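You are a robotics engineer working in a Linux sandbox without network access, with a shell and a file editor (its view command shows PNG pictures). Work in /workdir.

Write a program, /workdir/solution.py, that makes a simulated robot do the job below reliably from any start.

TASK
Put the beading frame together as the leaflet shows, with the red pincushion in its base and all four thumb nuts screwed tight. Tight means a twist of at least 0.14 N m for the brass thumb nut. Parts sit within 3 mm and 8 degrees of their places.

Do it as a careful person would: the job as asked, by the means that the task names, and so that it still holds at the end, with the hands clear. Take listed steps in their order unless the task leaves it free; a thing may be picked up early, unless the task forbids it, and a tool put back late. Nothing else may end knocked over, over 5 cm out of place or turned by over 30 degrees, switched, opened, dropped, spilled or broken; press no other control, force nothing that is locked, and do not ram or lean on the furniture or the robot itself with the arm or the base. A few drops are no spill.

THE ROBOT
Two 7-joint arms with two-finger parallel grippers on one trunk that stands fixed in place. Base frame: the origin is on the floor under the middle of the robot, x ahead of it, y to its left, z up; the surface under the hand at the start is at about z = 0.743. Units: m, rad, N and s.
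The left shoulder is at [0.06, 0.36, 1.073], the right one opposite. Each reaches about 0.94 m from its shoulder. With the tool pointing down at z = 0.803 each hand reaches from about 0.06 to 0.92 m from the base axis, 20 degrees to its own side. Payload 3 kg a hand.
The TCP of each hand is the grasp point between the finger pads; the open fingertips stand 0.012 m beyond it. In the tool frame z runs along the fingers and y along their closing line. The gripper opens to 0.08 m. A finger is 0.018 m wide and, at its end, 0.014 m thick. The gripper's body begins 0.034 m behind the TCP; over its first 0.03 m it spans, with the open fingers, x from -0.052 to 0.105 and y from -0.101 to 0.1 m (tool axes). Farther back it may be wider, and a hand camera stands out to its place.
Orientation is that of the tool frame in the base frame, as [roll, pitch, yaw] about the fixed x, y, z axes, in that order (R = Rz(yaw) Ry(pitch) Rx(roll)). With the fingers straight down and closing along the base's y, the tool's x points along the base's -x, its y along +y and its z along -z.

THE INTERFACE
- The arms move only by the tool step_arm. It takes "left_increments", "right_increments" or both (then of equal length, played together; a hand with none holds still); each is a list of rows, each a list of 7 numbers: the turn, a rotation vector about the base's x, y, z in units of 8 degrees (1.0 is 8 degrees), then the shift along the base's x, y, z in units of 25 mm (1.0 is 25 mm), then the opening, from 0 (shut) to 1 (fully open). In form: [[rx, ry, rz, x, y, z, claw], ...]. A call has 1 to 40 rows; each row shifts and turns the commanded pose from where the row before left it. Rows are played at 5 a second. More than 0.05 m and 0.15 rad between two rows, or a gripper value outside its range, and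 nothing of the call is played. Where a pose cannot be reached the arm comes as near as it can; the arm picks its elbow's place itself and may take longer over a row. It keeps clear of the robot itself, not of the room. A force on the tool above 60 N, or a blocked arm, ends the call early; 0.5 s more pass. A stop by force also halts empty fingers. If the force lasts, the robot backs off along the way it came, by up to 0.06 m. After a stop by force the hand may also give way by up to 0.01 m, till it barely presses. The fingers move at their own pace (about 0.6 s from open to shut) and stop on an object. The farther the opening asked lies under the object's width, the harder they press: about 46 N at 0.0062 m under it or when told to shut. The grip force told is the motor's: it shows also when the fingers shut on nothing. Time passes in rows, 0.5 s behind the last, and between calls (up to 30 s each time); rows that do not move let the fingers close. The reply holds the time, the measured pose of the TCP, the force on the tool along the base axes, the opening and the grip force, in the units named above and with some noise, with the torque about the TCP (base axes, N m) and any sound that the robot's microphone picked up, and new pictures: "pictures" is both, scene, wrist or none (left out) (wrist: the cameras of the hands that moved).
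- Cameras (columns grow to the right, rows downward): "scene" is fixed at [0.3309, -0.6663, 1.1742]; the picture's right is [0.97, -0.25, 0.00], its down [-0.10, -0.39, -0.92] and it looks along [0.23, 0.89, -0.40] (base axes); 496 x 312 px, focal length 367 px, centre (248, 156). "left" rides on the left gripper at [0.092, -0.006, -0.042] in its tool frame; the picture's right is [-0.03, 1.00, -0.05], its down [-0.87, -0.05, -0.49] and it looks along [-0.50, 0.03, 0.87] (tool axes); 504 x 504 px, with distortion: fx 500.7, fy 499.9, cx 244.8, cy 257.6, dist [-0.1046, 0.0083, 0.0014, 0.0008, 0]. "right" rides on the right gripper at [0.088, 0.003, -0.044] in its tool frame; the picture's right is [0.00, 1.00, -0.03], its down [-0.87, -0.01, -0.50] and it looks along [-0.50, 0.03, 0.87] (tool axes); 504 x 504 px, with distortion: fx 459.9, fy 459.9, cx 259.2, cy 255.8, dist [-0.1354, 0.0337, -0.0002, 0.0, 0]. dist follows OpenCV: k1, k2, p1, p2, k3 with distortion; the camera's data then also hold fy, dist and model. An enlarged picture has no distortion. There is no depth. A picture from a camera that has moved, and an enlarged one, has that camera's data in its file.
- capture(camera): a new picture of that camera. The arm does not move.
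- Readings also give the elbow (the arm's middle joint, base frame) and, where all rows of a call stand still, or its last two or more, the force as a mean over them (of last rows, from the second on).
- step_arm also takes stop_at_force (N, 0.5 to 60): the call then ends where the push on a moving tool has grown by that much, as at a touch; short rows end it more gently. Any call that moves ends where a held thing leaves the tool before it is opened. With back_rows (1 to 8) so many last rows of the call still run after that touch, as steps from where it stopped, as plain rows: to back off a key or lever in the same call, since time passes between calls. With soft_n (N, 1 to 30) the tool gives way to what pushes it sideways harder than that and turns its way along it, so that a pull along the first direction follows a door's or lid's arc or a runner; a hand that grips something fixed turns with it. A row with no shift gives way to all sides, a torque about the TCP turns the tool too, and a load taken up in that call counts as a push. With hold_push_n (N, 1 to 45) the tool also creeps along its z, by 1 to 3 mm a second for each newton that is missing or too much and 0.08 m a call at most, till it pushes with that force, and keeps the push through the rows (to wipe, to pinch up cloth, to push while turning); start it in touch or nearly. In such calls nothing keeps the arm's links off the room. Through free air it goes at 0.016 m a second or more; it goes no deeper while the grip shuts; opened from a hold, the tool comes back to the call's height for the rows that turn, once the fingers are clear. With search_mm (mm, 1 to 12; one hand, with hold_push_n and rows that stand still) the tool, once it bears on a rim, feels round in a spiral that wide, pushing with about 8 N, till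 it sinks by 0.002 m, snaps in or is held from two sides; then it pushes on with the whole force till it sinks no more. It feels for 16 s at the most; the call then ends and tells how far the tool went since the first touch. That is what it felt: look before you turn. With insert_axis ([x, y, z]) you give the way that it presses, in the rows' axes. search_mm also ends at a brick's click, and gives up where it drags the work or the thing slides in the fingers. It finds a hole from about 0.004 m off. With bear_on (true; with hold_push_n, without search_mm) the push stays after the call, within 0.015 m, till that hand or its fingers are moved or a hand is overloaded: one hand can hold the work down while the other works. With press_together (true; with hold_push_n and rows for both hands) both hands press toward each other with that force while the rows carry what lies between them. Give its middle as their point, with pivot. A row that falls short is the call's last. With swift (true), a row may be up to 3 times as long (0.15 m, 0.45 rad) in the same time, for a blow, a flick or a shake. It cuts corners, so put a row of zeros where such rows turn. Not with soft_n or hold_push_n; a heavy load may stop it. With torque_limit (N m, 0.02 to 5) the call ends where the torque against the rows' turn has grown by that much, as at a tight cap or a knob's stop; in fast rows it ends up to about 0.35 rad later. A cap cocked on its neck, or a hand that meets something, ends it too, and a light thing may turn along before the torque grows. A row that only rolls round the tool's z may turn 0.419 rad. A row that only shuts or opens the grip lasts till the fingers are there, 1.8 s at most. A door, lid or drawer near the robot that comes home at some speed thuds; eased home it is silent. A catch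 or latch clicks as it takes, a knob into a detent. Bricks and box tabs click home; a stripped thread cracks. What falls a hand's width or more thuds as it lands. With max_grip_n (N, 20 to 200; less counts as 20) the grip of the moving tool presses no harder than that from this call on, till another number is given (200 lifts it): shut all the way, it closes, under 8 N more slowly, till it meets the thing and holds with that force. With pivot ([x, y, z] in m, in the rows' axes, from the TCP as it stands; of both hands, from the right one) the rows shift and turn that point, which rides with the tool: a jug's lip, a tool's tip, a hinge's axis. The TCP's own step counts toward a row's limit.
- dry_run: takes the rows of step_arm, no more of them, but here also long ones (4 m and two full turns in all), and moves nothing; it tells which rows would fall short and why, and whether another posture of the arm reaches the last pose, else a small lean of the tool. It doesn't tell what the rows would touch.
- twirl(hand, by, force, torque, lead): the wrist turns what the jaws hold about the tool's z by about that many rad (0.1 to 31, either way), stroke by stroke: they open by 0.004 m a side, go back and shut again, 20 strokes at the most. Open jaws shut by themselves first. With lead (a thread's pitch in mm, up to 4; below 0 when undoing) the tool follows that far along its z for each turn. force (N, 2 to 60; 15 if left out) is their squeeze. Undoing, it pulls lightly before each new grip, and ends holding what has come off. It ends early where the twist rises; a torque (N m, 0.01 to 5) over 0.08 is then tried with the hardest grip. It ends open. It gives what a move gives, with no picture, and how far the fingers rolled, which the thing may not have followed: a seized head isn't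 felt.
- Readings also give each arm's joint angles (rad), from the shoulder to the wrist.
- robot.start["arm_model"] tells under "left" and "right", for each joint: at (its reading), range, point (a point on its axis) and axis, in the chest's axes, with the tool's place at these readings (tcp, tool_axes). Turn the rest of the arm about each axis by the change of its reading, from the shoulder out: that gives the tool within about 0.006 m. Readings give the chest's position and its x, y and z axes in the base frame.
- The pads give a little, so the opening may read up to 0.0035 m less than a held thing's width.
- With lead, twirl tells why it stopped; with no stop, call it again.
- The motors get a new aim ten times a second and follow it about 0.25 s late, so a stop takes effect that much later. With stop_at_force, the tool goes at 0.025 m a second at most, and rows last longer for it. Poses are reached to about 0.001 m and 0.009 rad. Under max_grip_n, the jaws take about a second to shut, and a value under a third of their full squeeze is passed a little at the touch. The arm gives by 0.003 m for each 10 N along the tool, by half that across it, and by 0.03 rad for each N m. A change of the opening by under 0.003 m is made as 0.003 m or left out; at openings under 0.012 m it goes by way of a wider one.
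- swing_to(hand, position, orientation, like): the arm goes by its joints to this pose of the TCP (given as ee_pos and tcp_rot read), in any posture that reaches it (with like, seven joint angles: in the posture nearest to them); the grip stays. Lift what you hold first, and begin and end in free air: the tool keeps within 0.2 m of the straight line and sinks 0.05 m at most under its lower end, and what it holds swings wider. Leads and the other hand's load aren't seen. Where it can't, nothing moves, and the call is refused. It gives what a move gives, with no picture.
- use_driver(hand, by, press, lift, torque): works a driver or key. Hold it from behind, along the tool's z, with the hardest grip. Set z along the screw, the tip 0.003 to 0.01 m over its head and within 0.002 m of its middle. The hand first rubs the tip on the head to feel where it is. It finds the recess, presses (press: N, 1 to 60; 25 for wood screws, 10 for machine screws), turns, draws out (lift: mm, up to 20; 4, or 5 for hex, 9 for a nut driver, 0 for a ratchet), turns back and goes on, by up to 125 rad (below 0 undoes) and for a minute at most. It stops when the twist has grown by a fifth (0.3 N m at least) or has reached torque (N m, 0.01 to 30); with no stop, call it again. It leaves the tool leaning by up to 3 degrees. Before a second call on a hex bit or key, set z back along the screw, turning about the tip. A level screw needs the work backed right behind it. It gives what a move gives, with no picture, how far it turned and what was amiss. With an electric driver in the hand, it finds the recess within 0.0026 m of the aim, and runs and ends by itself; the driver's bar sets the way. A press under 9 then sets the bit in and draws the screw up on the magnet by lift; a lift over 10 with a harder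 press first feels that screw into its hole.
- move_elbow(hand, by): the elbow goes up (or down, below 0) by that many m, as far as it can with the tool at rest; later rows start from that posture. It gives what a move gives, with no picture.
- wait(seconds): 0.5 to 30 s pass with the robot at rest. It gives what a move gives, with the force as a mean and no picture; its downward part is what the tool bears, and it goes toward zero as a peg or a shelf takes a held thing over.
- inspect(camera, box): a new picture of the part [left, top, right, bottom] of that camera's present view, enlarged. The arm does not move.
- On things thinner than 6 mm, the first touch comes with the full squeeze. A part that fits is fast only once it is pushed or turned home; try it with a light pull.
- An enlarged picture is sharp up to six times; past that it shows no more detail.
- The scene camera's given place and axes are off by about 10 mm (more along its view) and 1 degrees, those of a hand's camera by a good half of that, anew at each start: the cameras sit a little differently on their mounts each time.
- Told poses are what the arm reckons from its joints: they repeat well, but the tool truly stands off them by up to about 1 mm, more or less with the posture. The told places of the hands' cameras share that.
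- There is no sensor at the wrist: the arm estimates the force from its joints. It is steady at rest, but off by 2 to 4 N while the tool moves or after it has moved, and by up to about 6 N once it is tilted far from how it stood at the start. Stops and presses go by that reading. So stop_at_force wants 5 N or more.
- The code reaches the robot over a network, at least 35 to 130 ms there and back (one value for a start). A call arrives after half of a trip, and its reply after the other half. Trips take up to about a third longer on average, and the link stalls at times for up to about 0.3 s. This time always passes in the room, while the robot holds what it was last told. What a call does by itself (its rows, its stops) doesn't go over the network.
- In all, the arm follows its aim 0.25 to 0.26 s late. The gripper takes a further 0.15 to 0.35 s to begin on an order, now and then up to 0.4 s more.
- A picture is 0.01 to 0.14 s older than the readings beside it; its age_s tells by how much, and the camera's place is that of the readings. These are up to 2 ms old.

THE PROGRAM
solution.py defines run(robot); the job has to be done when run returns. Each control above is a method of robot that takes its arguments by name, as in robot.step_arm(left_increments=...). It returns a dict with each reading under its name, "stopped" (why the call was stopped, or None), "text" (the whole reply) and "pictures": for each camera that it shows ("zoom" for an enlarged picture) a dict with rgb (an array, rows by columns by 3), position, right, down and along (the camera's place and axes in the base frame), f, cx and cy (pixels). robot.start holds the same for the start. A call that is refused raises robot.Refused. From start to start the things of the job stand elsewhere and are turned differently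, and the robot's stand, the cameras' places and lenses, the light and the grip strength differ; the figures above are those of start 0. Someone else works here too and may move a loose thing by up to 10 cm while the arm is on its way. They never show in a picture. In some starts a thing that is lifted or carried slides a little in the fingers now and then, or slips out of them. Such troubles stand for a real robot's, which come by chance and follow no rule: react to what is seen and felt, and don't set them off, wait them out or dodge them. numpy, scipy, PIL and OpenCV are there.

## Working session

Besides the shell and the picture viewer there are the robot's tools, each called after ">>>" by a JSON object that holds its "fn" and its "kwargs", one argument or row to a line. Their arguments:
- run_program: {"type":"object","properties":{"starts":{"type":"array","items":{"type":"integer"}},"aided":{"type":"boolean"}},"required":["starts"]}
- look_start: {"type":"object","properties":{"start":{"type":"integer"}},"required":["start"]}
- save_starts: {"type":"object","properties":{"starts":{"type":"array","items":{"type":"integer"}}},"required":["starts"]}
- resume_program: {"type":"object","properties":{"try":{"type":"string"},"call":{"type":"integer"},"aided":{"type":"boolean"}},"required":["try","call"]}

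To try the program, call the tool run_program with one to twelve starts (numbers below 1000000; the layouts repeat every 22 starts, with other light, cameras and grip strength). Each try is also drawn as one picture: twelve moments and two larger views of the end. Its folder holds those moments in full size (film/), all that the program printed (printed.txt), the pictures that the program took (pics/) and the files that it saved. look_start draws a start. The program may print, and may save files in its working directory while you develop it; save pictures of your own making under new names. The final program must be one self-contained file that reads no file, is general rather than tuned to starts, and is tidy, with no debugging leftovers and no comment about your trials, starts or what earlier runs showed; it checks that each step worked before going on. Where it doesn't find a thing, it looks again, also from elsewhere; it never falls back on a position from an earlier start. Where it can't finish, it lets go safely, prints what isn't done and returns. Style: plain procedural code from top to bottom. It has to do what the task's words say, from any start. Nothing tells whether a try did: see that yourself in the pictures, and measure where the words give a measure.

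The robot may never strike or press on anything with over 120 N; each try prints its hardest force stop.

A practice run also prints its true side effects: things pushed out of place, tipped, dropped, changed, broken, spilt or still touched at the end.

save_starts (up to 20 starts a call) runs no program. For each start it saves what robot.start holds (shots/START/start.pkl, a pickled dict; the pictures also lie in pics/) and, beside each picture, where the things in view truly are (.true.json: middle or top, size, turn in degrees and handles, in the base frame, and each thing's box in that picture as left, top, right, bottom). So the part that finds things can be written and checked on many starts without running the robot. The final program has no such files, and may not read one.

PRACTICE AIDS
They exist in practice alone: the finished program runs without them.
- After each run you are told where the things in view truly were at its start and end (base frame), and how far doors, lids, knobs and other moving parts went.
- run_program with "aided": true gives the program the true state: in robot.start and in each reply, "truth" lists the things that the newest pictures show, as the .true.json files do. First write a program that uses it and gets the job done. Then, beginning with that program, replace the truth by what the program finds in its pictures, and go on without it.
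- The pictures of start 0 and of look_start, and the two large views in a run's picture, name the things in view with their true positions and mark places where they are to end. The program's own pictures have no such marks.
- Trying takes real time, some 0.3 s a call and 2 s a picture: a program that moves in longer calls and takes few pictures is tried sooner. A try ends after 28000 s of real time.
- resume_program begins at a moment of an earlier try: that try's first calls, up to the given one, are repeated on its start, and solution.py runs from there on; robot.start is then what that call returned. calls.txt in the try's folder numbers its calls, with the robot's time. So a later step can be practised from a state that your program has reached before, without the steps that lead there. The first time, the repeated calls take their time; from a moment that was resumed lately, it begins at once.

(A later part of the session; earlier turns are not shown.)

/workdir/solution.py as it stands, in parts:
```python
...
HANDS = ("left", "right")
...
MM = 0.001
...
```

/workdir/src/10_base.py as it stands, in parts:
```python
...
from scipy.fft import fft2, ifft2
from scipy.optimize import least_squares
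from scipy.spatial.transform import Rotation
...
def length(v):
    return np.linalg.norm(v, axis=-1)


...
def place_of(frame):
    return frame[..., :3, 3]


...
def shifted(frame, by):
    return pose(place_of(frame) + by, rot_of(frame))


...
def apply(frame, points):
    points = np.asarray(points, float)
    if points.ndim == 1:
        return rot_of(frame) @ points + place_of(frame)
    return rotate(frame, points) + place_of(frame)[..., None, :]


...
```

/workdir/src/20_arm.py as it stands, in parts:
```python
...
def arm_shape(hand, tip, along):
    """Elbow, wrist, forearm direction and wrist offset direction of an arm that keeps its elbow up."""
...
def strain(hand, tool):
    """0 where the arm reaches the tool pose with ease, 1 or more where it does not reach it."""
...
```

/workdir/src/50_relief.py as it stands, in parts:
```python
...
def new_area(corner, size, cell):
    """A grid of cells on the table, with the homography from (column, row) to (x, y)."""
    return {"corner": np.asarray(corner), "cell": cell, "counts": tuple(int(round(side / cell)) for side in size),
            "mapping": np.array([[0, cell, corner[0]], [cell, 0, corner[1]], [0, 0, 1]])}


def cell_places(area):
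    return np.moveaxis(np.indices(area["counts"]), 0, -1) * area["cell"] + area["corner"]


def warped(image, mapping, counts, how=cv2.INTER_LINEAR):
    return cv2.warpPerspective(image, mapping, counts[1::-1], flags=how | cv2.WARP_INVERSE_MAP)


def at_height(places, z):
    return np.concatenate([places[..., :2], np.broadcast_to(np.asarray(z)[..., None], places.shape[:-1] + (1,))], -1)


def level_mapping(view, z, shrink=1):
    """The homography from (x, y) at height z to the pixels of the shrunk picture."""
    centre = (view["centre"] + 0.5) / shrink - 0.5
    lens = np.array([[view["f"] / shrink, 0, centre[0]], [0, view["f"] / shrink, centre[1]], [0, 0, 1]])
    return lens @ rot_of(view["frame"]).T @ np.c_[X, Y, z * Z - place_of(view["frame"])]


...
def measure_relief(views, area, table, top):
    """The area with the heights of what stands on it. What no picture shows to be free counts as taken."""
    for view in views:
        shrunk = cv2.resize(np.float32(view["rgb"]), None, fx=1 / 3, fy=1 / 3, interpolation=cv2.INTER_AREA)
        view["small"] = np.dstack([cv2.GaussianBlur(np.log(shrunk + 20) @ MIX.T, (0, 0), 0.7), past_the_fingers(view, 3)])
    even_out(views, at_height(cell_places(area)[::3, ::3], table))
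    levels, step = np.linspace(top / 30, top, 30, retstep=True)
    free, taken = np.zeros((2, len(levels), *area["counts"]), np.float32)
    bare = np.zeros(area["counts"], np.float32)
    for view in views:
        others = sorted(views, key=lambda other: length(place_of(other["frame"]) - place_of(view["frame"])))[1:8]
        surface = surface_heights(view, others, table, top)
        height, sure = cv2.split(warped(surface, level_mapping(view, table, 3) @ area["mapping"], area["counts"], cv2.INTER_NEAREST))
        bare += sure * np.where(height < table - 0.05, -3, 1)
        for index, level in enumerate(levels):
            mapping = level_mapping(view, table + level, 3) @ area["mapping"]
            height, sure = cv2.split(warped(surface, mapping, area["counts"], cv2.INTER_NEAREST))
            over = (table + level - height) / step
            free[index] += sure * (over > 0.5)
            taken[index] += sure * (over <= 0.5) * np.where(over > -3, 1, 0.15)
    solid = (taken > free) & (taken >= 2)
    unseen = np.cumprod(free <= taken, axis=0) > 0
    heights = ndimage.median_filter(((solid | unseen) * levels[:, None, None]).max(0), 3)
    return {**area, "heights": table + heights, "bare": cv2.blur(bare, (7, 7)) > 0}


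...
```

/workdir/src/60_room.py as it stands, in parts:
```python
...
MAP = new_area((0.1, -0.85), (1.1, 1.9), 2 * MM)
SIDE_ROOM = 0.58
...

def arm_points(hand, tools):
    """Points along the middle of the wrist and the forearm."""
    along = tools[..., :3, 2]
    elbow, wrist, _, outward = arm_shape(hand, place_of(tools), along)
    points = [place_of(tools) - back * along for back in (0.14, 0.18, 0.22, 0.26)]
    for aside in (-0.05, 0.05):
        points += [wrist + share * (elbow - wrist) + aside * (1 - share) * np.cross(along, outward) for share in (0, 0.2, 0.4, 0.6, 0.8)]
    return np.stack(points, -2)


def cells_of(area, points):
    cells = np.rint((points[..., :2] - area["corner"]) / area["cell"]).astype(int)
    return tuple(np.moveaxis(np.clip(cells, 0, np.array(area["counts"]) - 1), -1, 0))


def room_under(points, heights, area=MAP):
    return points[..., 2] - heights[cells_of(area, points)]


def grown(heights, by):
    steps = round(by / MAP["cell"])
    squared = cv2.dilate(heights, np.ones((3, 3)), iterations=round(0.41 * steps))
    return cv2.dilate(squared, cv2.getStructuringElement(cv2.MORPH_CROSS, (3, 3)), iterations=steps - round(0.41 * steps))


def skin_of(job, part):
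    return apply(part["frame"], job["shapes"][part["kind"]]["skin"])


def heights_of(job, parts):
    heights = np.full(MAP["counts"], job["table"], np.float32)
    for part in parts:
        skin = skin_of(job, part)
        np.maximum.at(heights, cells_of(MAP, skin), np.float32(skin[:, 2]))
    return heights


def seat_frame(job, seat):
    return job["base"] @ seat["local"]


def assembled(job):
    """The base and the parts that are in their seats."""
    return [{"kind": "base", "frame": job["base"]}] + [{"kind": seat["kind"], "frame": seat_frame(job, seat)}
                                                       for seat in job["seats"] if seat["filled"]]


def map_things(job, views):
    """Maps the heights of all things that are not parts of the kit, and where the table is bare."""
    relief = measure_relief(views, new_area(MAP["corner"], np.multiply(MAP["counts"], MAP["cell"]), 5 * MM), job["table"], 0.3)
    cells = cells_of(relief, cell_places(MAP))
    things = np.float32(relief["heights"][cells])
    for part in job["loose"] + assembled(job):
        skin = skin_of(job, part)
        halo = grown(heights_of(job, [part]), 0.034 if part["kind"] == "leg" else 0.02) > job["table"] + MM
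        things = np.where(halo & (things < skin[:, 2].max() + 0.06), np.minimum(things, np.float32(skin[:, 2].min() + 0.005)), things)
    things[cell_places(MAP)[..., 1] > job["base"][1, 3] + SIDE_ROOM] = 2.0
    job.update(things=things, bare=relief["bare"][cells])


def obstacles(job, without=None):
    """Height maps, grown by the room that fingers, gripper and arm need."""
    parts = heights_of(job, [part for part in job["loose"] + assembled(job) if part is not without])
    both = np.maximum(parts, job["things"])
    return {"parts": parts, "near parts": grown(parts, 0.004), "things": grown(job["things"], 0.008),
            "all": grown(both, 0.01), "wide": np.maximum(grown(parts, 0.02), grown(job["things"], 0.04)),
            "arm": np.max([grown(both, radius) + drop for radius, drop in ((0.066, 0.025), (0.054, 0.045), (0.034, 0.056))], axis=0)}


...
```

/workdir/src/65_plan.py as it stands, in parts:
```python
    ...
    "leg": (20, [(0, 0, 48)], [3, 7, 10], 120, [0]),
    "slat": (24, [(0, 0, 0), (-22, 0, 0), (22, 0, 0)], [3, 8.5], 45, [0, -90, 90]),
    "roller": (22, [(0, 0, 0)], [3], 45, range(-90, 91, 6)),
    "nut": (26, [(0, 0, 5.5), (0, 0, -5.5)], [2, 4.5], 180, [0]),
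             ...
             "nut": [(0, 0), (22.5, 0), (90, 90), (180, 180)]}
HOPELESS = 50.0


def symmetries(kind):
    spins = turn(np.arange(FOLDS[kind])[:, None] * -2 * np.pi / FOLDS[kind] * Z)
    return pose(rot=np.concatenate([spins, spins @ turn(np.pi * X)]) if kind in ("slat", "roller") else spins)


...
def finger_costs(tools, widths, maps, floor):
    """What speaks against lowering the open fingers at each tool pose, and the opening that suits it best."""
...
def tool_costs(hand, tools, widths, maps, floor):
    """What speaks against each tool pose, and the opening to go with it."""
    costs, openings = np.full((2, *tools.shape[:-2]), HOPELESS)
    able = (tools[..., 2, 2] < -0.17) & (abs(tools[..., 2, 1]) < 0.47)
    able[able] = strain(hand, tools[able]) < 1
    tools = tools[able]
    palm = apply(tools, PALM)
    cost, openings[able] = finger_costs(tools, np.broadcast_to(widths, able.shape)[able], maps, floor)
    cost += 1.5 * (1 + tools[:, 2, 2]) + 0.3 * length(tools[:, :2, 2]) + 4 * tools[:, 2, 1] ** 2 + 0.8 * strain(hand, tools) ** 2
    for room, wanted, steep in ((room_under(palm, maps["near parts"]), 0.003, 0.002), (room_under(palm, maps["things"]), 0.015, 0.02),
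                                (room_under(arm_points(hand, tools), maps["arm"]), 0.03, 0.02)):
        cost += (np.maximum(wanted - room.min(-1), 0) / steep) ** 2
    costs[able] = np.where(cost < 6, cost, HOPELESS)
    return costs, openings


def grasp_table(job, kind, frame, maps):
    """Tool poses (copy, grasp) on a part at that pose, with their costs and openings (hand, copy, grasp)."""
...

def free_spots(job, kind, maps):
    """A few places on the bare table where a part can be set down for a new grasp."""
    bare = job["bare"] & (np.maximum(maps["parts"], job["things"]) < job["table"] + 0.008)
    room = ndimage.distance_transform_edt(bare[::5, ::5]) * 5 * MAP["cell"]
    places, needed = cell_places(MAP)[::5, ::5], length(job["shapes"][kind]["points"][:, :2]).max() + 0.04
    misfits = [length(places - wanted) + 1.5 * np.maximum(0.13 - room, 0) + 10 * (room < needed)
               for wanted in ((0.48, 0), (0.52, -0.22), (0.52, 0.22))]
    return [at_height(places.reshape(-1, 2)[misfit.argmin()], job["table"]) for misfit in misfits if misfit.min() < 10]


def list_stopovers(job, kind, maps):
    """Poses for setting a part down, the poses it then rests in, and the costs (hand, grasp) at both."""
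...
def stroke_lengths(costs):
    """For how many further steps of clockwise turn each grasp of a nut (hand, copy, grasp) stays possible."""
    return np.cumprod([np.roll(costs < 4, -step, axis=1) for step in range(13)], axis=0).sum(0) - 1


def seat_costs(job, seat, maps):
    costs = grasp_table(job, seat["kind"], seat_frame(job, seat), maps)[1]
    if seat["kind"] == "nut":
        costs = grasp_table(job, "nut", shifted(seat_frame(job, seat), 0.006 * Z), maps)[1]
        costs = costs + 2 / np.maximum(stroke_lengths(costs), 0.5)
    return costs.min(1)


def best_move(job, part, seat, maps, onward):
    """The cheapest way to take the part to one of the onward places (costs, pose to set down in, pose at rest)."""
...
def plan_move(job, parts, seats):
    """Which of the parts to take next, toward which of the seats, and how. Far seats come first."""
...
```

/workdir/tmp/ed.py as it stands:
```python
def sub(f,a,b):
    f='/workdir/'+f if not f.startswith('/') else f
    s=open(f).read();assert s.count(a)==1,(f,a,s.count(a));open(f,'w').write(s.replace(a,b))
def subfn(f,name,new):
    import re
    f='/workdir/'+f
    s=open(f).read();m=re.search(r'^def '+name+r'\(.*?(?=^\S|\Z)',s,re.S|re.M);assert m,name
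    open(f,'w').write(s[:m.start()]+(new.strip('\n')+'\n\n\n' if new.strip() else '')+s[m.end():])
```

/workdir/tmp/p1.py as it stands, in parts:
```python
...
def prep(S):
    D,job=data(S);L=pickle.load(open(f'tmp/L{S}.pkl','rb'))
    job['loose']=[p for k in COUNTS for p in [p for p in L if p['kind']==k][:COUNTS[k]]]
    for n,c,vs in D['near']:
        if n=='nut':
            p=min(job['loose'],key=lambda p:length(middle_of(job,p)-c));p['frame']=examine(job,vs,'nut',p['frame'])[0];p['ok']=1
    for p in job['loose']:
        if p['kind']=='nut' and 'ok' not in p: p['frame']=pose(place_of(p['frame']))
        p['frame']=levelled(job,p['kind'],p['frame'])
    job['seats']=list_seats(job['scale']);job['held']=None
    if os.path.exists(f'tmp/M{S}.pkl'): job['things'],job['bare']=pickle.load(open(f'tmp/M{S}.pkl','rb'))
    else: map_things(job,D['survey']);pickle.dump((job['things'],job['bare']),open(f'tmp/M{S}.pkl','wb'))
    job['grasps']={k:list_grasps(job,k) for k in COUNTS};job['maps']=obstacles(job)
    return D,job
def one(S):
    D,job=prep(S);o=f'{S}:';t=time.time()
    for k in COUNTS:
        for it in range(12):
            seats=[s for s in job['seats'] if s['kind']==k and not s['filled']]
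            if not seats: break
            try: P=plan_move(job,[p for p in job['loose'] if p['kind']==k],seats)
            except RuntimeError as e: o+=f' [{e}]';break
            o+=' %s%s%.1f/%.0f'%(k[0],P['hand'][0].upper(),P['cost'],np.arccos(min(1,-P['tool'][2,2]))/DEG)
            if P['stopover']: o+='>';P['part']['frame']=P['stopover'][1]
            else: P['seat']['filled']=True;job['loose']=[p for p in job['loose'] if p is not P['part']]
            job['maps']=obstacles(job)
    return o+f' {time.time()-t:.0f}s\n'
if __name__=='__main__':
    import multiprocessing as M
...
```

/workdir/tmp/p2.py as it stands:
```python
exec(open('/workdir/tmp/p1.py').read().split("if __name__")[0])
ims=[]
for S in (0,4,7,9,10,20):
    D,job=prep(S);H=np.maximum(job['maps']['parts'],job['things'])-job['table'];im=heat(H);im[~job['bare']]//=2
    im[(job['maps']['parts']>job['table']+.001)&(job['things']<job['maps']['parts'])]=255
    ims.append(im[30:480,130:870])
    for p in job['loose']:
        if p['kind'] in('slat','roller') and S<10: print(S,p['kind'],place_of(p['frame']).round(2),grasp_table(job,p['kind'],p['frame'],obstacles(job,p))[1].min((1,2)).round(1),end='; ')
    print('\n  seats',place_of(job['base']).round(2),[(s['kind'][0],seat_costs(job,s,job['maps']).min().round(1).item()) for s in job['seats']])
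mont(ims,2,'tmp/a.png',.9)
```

View /workdir/tmp/a.png

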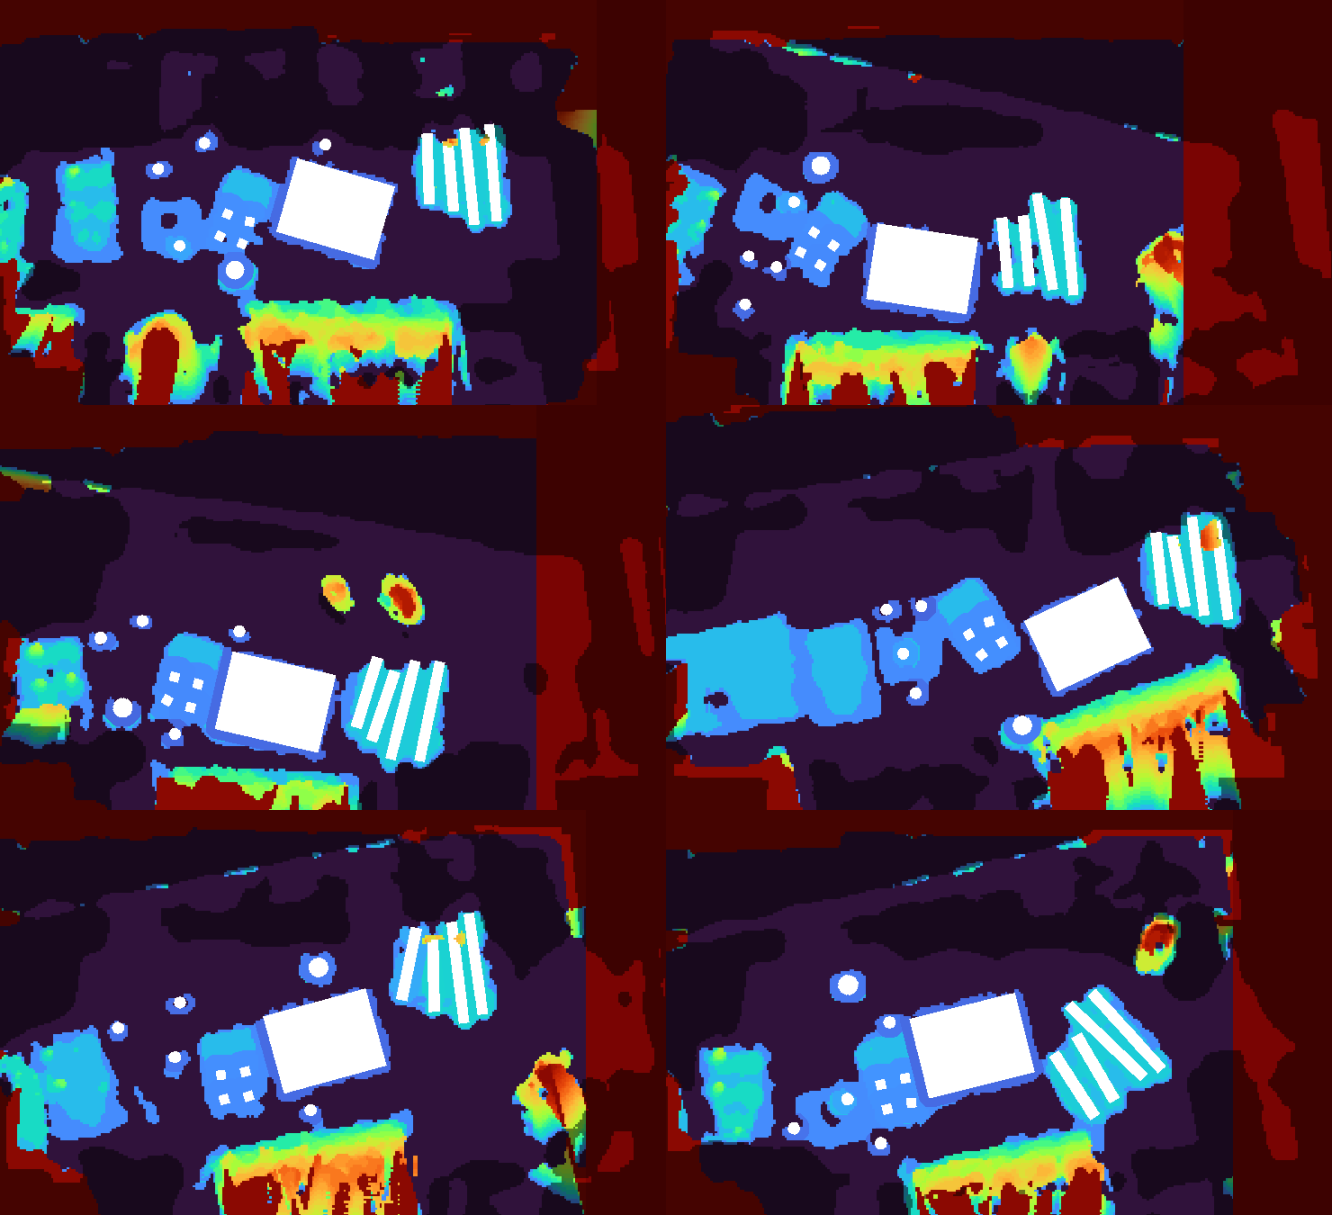

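```bash
cd /workdir && rm tmp/M*.pkl && python3 - <<'E'
exec(open('/workdir/tmp/ed.py').read())
f='src/50_relief.py'
sub(f,'''    bare = np.zeros(area["counts"], np.float32)
''','')
sub(f,'''        height, sure = cv2.split(warped(surface, level_mapping(view, table, 3) @ area["mapping"], area["counts"], cv2.INTER_NEAREST))
        bare += sure * np.where(height < table - 0.05, -3, 1)
''','')
sub(f,''', "bare": cv2.blur(bare, (7, 7)) > 0}''','}')
f='src/60_room.py'
subfn(f,'arm_points','''
def arm_points(hand, tools):
    """Points along the middle of the wrist and the forearm."""
    along = tools[..., :3, 2]
    elbow, wrist, forearm, outward = arm_shape(hand, place_of(tools), along)
    points = [elbow] + [place_of(tools) - back * along for back in (0.14, 0.18, 0.22, 0.26)]
    for aside, back in itertools.product((-0.06, 0.06), (0, 0.07, 0.14, 0.21, 0.28)):
        points.append(wrist - back * forearm + aside * (back < 0.2) * np.cross(along, outward))
    return np.stack(points, -2)
''')
subfn(f,'map_things','''
def map_things(job, views):
    """Maps the heights of all things that are not parts of the kit."""
    relief = measure_relief(views, new_area(MAP["corner"], np.multiply(MAP["counts"], MAP["cell"]), 5 * MM), job["table"], 0.3)
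    things = np.float32(relief["heights"][cells_of(relief, cell_places(MAP))])
    for part in job["loose"] + assembled(job):
        levels = skin_of(job, part)[:, 2]
        halo = grown(heights_of(job, [part]), 0.034 if part["kind"] == "leg" else 0.024) > job["table"] + MM
        if FOLDS.get(part["kind"]) == 24:
            halo &= things < levels.max() + 0.06
        things[halo] = np.minimum(things[halo], levels.min() + 0.005)
    things[cell_places(MAP)[..., 1] > job["base"][1, 3] + SIDE_ROOM] = 2.0
    job["things"] = things
''')
f='src/65_plan.py'
subfn(f,'free_spots','''
def free_spots(job, kind, maps):
    """A few bare places in front of the work where a part can be set down for a new grasp."""
    bare = np.maximum(maps["parts"], job["things"])[::5, ::5] < job["table"] + 0.008
    room, places = ndimage.distance_transform_edt(bare) * 5 * MAP["cell"], cell_places(MAP)[::5, ::5]
    ahead = max(0.46, job["base"][0, 3] - 0.24)
    unfit = (room < length(job["shapes"][kind]["points"][:, :2]).max() + 0.025) | (places[..., 0] < ahead - 0.07)
    misfits = [length(places - (ahead, aside)) + 1.5 * np.maximum(0.13 - room, 0) + 10 * unfit for aside in (0, -0.22, 0.22)]
    return [at_height(places.reshape(-1, 2)[misfit.argmin()], job["table"]) for misfit in misfits if misfit.min() < 10]
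''')
sub(f,'(22, [(0, 0, 0)], [3], 45, range(-90, 91, 6))','(22, [(0, 0, 0), (-35, 0, 0), (35, 0, 0)], [3], 45, range(-90, 91, 6))')
sub(f,'abs(tools[..., 2, 1]) < 0.47','abs(tools[..., 2, 1]) < 0.72')
sub('tmp/p1.py',"job['things'],job['bare']=pickle","job['things']=pickle")
sub('tmp/p1.py',"(job['things'],job['bare'])","job['things']")
sub('tmp/p2.py',";im[~job['bare']]//=2","")
E
OMP_NUM_THREADS=1 python3 tmp/p1.py 0 4 7 9 10 18
```

```text
0: cR0.3/8 lL0.6/0 lR0.6/0 lL0.7/8 lR0.6/0 sL0.5/8 sL0.9/8 rL0.3/8 rL0.4/8 nL0.3/0 nR0.3/0 nL0.4/8 nR0.4/7 7s
4: cR0.3/8 lR0.7/7 lR0.7/22 lR0.6/0 lL2.0/30 sL0.7/8 [no slat can be brought to its place] rL0.2/0 rL4.1/8> rR1.2/23 nR0.5/8 nR0.3/0 nR0.5/8 nR2.3/30 7s
7: cR1.2/23 lR0.7/1 lR1.6/30 lR2.2/45 lR8.3/22> lL4.7/30 sL8.6/8> sR1.0/8 [no slat can be brought to its place] rL2.8/0 [no roller can be brought to its place] nL0.4/0 nR0.4/8 nR1.6/7 nR6.6/23> nL2.8/30 15s
9: cL1.1/23 lL0.6/1 lL0.6/1 lL0.6/1 lL0.7/7 sL1.0/8 sL1.0/0 rL0.3/8 rL0.5/15 nL0.3/0 nL0.3/0 nL0.5/8 nL1.2/23 6s
10: cL0.3/8 lL0.9/15 lR0.7/7 lR0.8/7 lL1.5/37 sL0.4/13 sL0.5/8 rL0.9/8 rL0.5/15 nL0.4/8 nR0.4/8 nL1.8/46 [no nut can be brought to its place] 13s
18: cL0.3/8 lR0.8/7 lL0.9/30 lR0.9/1 lR0.7/7 sL0.3/1 sL3.4/7 rL0.3/0 rL0.2/0 nL0.3/0 nR0.6/7 nR0.3/0 nR0.5/8 6s
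```

```bash
cd /workdir && cat > tmp/p3.py <<'E'
exec(open('/workdir/tmp/p1.py').read().split("if __name__")[0])
def why(job,kind,frame,maps):
    tools=frame@symmetries(kind)[:,None]@job['grasps'][kind][0];W=np.broadcast_to(job['grasps'][kind][1],tools.shape[:2]).ravel();tools=tools.reshape(-1,4,4)
    for h in HANDS:
        ok=(tools[:,2,2]<-.17)&(abs(tools[:,2,1])<.72)&(strain(h,tools)<1);t=tools[ok]
        if not len(t): print('   ',h,'unreachable');continue
        P=apply(t,PALM);R=np.array([room_under(P,maps['near parts']).min(-1),room_under(P,maps['things']).min(-1),room_under(arm_points(h,t),maps['arm']).min(-1)])*1e3;F=finger_costs(t,W[ok],maps,0)[0]
        i=(np.minimum(R,[[3],[15],[30]]).sum(0)-F*3).argmax();print('   ',h,len(t),'palm/things/arm',R[:,i].round(),'fing',F[i].round(1),'along',t[i,:3,2].round(2),'x',t[i,:3,0].round(1))
for S,k in ((4,'slat'),(7,'slat'),(7,'roller'),(7,'leg')):
    D,job=prep(S);n=list(COUNTS).index(k)
    for s in job['seats']: s['filled']=list(COUNTS).index(s['kind'])<n
    job['loose']=[p for p in job['loose'] if list(COUNTS).index(p['kind'])>=n];job['maps']=obstacles(job)
    for p in job['loose']:
        if p['kind']==k!='leg': print(S,k,place_of(p['frame']));why(job,k,p['frame'],obstacles(job,p))
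    for s in job['seats']:
        if s['kind']==k: print(S,'seat',place_of(seat_frame(job,s)));why(job,k,seat_frame(job,s),job['maps'])
E
python3 tmp/p3.py
```

```text
4 slat [0.716 0.21  0.776]
    left 61 palm/things/arm [24. 29. 79.] fing 0.2 along [ 0.12  0.01 -0.99] x [-1.  -0.1 -0.1]
    right 12 palm/things/arm [ 4. 21.  8.] fing 0.9 along [ 0.7   0.07 -0.71] x [0.7 0.1 0.7]
4 slat [0.721 0.163 0.776]
    left 65 palm/things/arm [17. 34. 81.] fing 0.1 along [-0.39 -0.04 -0.92] x [-0.9 -0.1  0.4]
    right 29 palm/things/arm [ 4. 21. 61.] fing 0.2 along [ 0.7   0.06 -0.71] x [0.7 0.1 0.7]
4 seat [0.77  0.066 0.834]
    left 49 palm/things/arm [21. 93. 75.] fing 0.0 along [ 0.13 -0.02 -0.99] x [-1.   0.1 -0.1]
    right 39 palm/things/arm [21. 96. 66.] fing 0.0 along [ 0.26 -0.04 -0.97] x [-1.   0.1 -0.3]
4 seat [ 0.743 -0.11   0.834]
    left 39 palm/things/arm [21. 97. 66.] fing 0.0 along [ 0.26 -0.04 -0.97] x [-1.   0.1 -0.3]
    right 72 palm/things/arm [ 21. 105.  75.] fing 0.0 along [ 0.13 -0.02 -0.99] x [-1.   0.1 -0.1]
7 slat [0.798 0.224 0.76 ]
    left 43 palm/things/arm [-48.  28.   2.] fing 0.4 along [-0.12  0.07 -0.99] x [ 0.9 -0.3 -0.1]
    right unreachable
7 slat [0.828 0.261 0.76 ]
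    left 35 palm/things/arm [24. 27. -0.] fing 0.6 along [-0.12  0.05 -0.99] x [ 0.9 -0.3 -0.1]
    right unreachable
7 seat [0.84  0.111 0.823]
    left 27 palm/things/arm [20. 99. 53.] fing 0.0 along [ 0.13 -0.03 -0.99] x [-1.   0.2 -0.1]
    right unreachable
7 seat [ 0.798 -0.069  0.823]
    left 20 palm/things/arm [ 5. 60. 45.] fing 0.0 along [ 0.49 -0.11 -0.87] x [-0.8  0.2 -0.5]
    right 56 palm/things/arm [ 20. 104.  74.] fing 0.0 along [ 0.13 -0.03 -0.99] x [-1.   0.2 -0.1]
7 roller [0.837 0.304 0.766]
    left 159 palm/things/arm [23. 41. 13.] fing 0.0 along [-0.13  0.03 -0.99] x [-1.   0.2  0.1]
    right unreachable
7 roller [0.84  0.364 0.766]
    left 152 palm/things/arm [22. 22. 34.] fing 0.0 along [ 0.04 -0.43 -0.9 ] x [-1.   0.1 -0.1]
    right unreachable
7 seat [0.758 0.035 0.834]
    left 220 palm/things/arm [ 12. 114. 122.] fing 0.0 along [-0.13 -0.1  -0.99] x [ 0.2  1.  -0.1]
    right 124 palm/things/arm [ 28.  82. 153.] fing 0.0 along [ 0.49 -0.11 -0.87] x [ 0.2  1.  -0. ]
7 seat [0.881 0.007 0.834]
    left 15 palm/things/arm [21. 55. 46.] fing 0.0 along [ 0.68 -0.02 -0.74] x [0.1 1.  0.1]
    right 10 palm/things/arm [32. 56. 67.] fing 0.0 along [ 0.65 -0.15 -0.74] x [ 0.2  1.  -0. ]
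7 seat [0.778 0.125 0.76 ]
    left 113 palm/things/arm [72. 92. 96.] fing 0.0 along [ 0.11  0.49 -0.87] x [0.2 0.8 0.5]
    right 56 palm/things/arm [47. 83. 72.] fing 0.0 along [ 0.16  0.69 -0.71] x [0.2 0.7 0.7]
7 seat [0.902 0.097 0.76 ]
    left 12 palm/things/arm [53. 78. -2.] fing 0.0 along [ 0.49 -0.11 -0.87] x [ 0.8 -0.2  0.5]
    right unreachable
7 seat [ 0.737 -0.055  0.76 ]
    left 86 palm/things/arm [10. 30. 42.] fing 0.0 along [-0.14 -0.59 -0.79] x [ 0.2  0.8 -0.6]
    right 112 palm/things/arm [62. 86. 65.] fing 0.0 along [ 0.11  0.49 -0.87] x [0.2 0.8 0.5]
7 seat [ 0.86  -0.083  0.76 ]
    left unreachable
    right 63 palm/things/arm [  5.  95. 112.] fing 0.0 along [ 0.37 -0.09 -0.92] x [ 0.9 -0.2  0.4]
```

```bash
cd /workdir && cat > tmp/p4.py <<'E'
exec(open('/workdir/tmp/p3.py').read().split("for S,k in")[0])
for S in (4,7):
    D,job=prep(S)
    for k in list(COUNTS)[:4]:
        for it in range(12):
            seats=[s for s in job['seats'] if s['kind']==k and not s['filled']]
            if not seats: break
            parts=[p for p in job['loose'] if p['kind']==k]
            try: P=plan_move(job,parts,seats)
            except RuntimeError as e:
                print(S,e,len(parts),len(seats),free_spots(job,k,job['maps']));p=parts[0];print(place_of(p['frame']),grasp_table(job,k,p['frame'],obstacles(job,p))[1].min((1,2)),seat_costs(job,seats[0],job['maps']).min(1));why(job,k,p['frame'],obstacles(job,p));why(job,k,seat_frame(job,seats[0]),job['maps']);P={'stopover':(),'seat':seats[0],'part':p}
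            if P['stopover']: P['part']['frame']=P['stopover'][1]
            else: P['seat']['filled']=True;job['loose']=[p for p in job['loose'] if p is not P['part']]
            job['maps']=obstacles(job)
E
python3 tmp/p4.py
```

```text
4 no slat can be brought to its place 1 1 [array([0.52 , 0.   , 0.749]), array([ 0.46 , -0.22 ,  0.749]), array([0.46 , 0.22 , 0.749])]
[0.721 0.163 0.776] [50.12 50.12] [0.469 0.12 ]
    left 65 palm/things/arm [-20.  42.  93.] fing 0.0 along [-0.01 -0.01 -1.  ] x [-1.  -0.1  0. ]
    right 29 palm/things/arm [-22.  21.  61.] fing 0.0 along [ 0.7   0.06 -0.71] x [0.7 0.1 0.7]
    left 39 palm/things/arm [21. 97. 66.] fing 0.0 along [ 0.26 -0.04 -0.97] x [-1.   0.1 -0.3]
    right 72 palm/things/arm [ 21. 105.  75.] fing 0.0 along [ 0.13 -0.02 -0.99] x [-1.   0.1 -0.1]
7 no slat can be brought to its place 1 1 [array([0.56 , 0.01 , 0.735]), array([ 0.54 , -0.18 ,  0.735]), array([0.53 , 0.   , 0.735])]
[0.798 0.224 0.76 ] [50.12 50.12] [ 0.419 50.12 ]
    left 43 palm/things/arm [-48.  28.   2.] fing 0.0 along [-0.12  0.07 -0.99] x [ 0.9 -0.3 -0.1]
    right unreachable
    left 27 palm/things/arm [20. 99. 53.] fing 0.0 along [ 0.13 -0.03 -0.99] x [-1.   0.2 -0.1]
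    right unreachable
7 no roller can be brought to its place 1 1 [array([ 0.52 , -0.01 ,  0.735]), array([ 0.53 , -0.17 ,  0.735]), array([ 0.52 , -0.01 ,  0.735])]
[0.84  0.364 0.766] [ 4.44 50.12] [50.12 50.12]
    left 152 palm/things/arm [22. 22. 34.] fing 0.0 along [ 0.04 -0.43 -0.9 ] x [-1.   0.1 -0.1]
    right unreachable
    left 15 palm/things/arm [-17.  63.  43.] fing 0.0 along [ 0.5  -0.38 -0.78] x [-0.4 -0.9  0.2]
    right 10 palm/things/arm [ 8. 88. 61.] fing 0.0 along [ 0.37  0.43 -0.82] x [0.  0.9 0.5]
```

```bash
cd /workdir && sed -i 's/^from scipy.optimize import least_squares/from scipy.optimize import least_squares, linear_sum_assignment/' src/10_base.py && python3 - <<'E'
exec(open('/workdir/tmp/ed.py').read())
f='src/60_room.py'
sub(f,'''def obstacles(job, without=None):
    """Height maps, grown by the room that fingers, gripper and arm need."""
    parts = heights_of(job, [part for part in job["loose"] + assembled(job) if part is not without])
''','''def obstacles(job, without=None, parts=None):
    """Height maps, grown by the room that fingers, gripper and arm need."""
    parts = heights_of(job, [part for part in parts or job["loose"] + assembled(job) if part is not without])
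''')
f='src/65_plan.py'
sub(f,'[(0, 0, 0), (-22, 0, 0), (22, 0, 0)]','[(x, 0, 0) for x in (-36, -18, 0, 18, 36)]')
sub(f,'[(0, 0, 0), (-35, 0, 0), (35, 0, 0)]','[(x, 0, 0) for x in (-36, 0, 36)]')
sub(f,'4 * tools[:, 2, 1] ** 2','1.5 * abs(tools[:, 2, 1])')
sub(f,'maps["arm"]), 0.03, 0.02)','maps["arm"]), 0.025, 0.02)')
subfn(f,'seat_costs','''
def seat_costs(job, seat):
    costs = grasp_table(job, seat["kind"], shifted(seat_frame(job, seat), THREAD_LENGTH * Z * (seat["kind"] == "nut")), job["maps"])[1]
    return (costs + 2 / np.maximum(stroke_lengths(costs), 0.5) if seat["kind"] == "nut" else costs).min(1)
''')
sub(f,'HOPELESS = 50.0\n','HOPELESS = 50.0\nTHREAD_LENGTH = 0.006\n')
subfn(f,'plan_move','''
def loss_by_waiting(job, part, stage):
    """How much harder the part will be to grasp once the first kinds of parts, that many, are in their seats."""
    kinds = list(COUNTS)[:stage]
    then = [other for other in job["loose"] + assembled(job) if other["kind"] not in kinds]
    then += [{"kind": seat["kind"], "frame": seat_frame(job, seat)} for seat in job["seats"] if seat["kind"] in kinds]
    now, later = (grasp_table(job, part["kind"], part["frame"], obstacles(job, part, parts))[1].min() for parts in (None, then))
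    return np.clip(later - now, 0, 4)


def plan_clearing(job):
    """A move that sets aside a part which the growing frame would shut in, or None."""
    for part in job["loose"]:
        if part["kind"] in ("slat", "roller", "nut") and loss_by_waiting(job, part, list(COUNTS).index(part["kind"])) > 1.8:
            stopovers = [(putting, down, rest) for down, rest, putting, _ in list_stopovers(job, part["kind"], job["maps"])]
            if stopovers and (plan := best_move(job, part, None, obstacles(job, part), stopovers))["cost"] < HOPELESS:
                return plan
    return None


def plan_move(job, parts, seats):
    """Which of the parts to take next, toward which of the seats, and how. Far seats come first."""
    kind = seats[0]["kind"]
    around = [obstacles(job, part) for part in parts]
    goals = [[(seat_costs(job, seat),)] for seat in seats]
    urgency = [loss_by_waiting(job, part, list(COUNTS).index(kind) + 1) for part in parts]
    for with_stopovers in (False, True):
        stopovers, plans = list_stopovers(job, kind, job["maps"]) if with_stopovers else [], []
        for seat, goal in zip(seats, goals):
            onward = goal
            for _ in range(3):
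                later = np.min([option[0] for option in onward], axis=0)
                onward = goal + [(putting + (taking + later).min(), down, rest) for down, rest, putting, taking in stopovers]
            plans.append([best_move(job, part, seat, maps, onward) for part, maps in zip(parts, around)])
        costs = np.array([[plan["cost"] for plan in row] for row in plans])
        order = costs + 1 - urgency - 40 * np.array([seat_frame(job, seat)[:1, 3] for seat in seats]) * (kind in ("leg", "roller"))
        order[linear_sum_assignment(np.minimum(costs, 6))] -= 1
        row, column = np.unravel_index(order.argmin(), order.shape)
        if costs[row, column] < 3.5 and costs.min(1).max() < HOPELESS:
            break
    if costs[row, column] >= HOPELESS:
        raise RuntimeError(f"no {kind} can be brought to its place")
    return plans[row][column]
''')
sub('tmp/p1.py','''    for k in COUNTS:
        for it''','''    for it in range(5):
        P=plan_clearing(job)
        if not P: break
        o+=' (clear %s%s %.1f)'%(P['part']['kind'][0],P['hand'][0],P['cost']);P['part']['frame']=P['stopover'][1];job['maps']=obstacles(job)
    for k in COUNTS:
        for it''')
E
OMP_NUM_THREADS=1 python3 tmp/p1.py 0 2 4 5 6 7 9 10 15 18 20 21
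```

```text
0: cR0.3/8 lL0.6/0 lR0.6/0 lL0.6/0 lR0.6/0 sL0.5/8 sL0.9/8 rL0.4/8 rL0.4/8 nR0.3/0 nR0.3/0 nL0.3/0 nL0.4/8 13s
2: cR0.4/15 lR0.8/0 lL0.9/30 lR0.8/0 lR0.8/0 sR0.4/7 sL0.8/8 rL0.5/8 rL0.4/8 nR0.3/0 nL0.4/0 nR0.4/0 nR0.4/8 11s
4: cR0.3/8 lR0.7/7 lL2.2/22 lR0.7/22 lR0.6/0 sL1.2/23 sL0.7/8 rL0.3/0 rL4.1/8> rR1.2/23 nR0.3/0 nR0.5/8 nR0.5/8 nR2.3/30 11s
5: cL0.6/23 lR1.0/15 lL0.9/7 lR0.7/7 lR0.7/7 sL0.3/0 sL0.5/0 rL0.2/0 rL0.3/1 nL0.3/0 nL0.3/0 nR0.3/0 nR0.5/8 11s
6: cR0.3/8 lR0.8/15 lL0.9/30 lR0.8/1 lR0.8/0 sL0.6/8 sL0.4/8 rL0.5/7 rL0.4/8 nR0.3/0 nL0.3/0 nR0.4/8 nR2.1/10 10s
7: (clear sl 5.4) cR1.2/23 lR1.8/22 lR7.2/7> lL4.0/30 lR2.3/45 lR0.6/1 sR1.0/8 sL8.4/8> sL1.4/8 rL2.2/0 [no roller can be brought to its place] nR0.4/8 nL0.4/8 nR1.6/7 nR6.6/23> nL2.8/30 30s
9: cL1.1/23 lL0.6/1 lL0.6/1 lL0.6/1 lL0.7/7 sL1.0/8 sL1.2/8 rL0.5/15 rL0.4/8 nL0.3/0 nL0.3/0 nL0.5/8 nL1.2/23 10s
10: (clear nl 3.4) cL0.3/8 lR0.9/15 lL0.9/15 lR0.7/7 lR1.5/22 sL0.4/13 sL0.5/8 rL0.9/8 rL0.5/15 nL0.4/8 nR0.5/8 nL0.6/15 nR1.2/1 20s
15: cL0.4/15 lL0.6/0 lL0.6/0 lR0.6/0 lL0.7/7 sL0.8/8 sL0.5/8 rL0.4/8 rL0.4/8 nR0.4/8 nL0.4/8 nL0.9/15 nL1.7/35 11s
18: cL0.3/8 lR1.0/8 lL1.0/30 lR0.6/1 lR0.7/7 sL0.3/1 sL3.5/7 rL0.3/0 rL0.3/0 nL0.3/0 nR0.3/0 nR0.5/8 nR0.6/7 10s
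20: cL0.2/0 lR1.1/15 lL1.0/30 lR0.8/0 lR1.4/8 sL0.3/1 sL0.3/2 rL0.4/3 rL0.6/15 nL0.4/8 nR0.4/8 nR0.9/15 nR2.5/38 8s
21: cL0.2/0 lL0.7/7 lL1.0/30 lR0.6/0 lR0.6/0 sL0.3/1 sL0.3/1 rL0.6/0 rL0.3/0 nR0.3/0 nL0.3/0 nL0.4/0 nR6.6/23> nL1.7/52 20s
```

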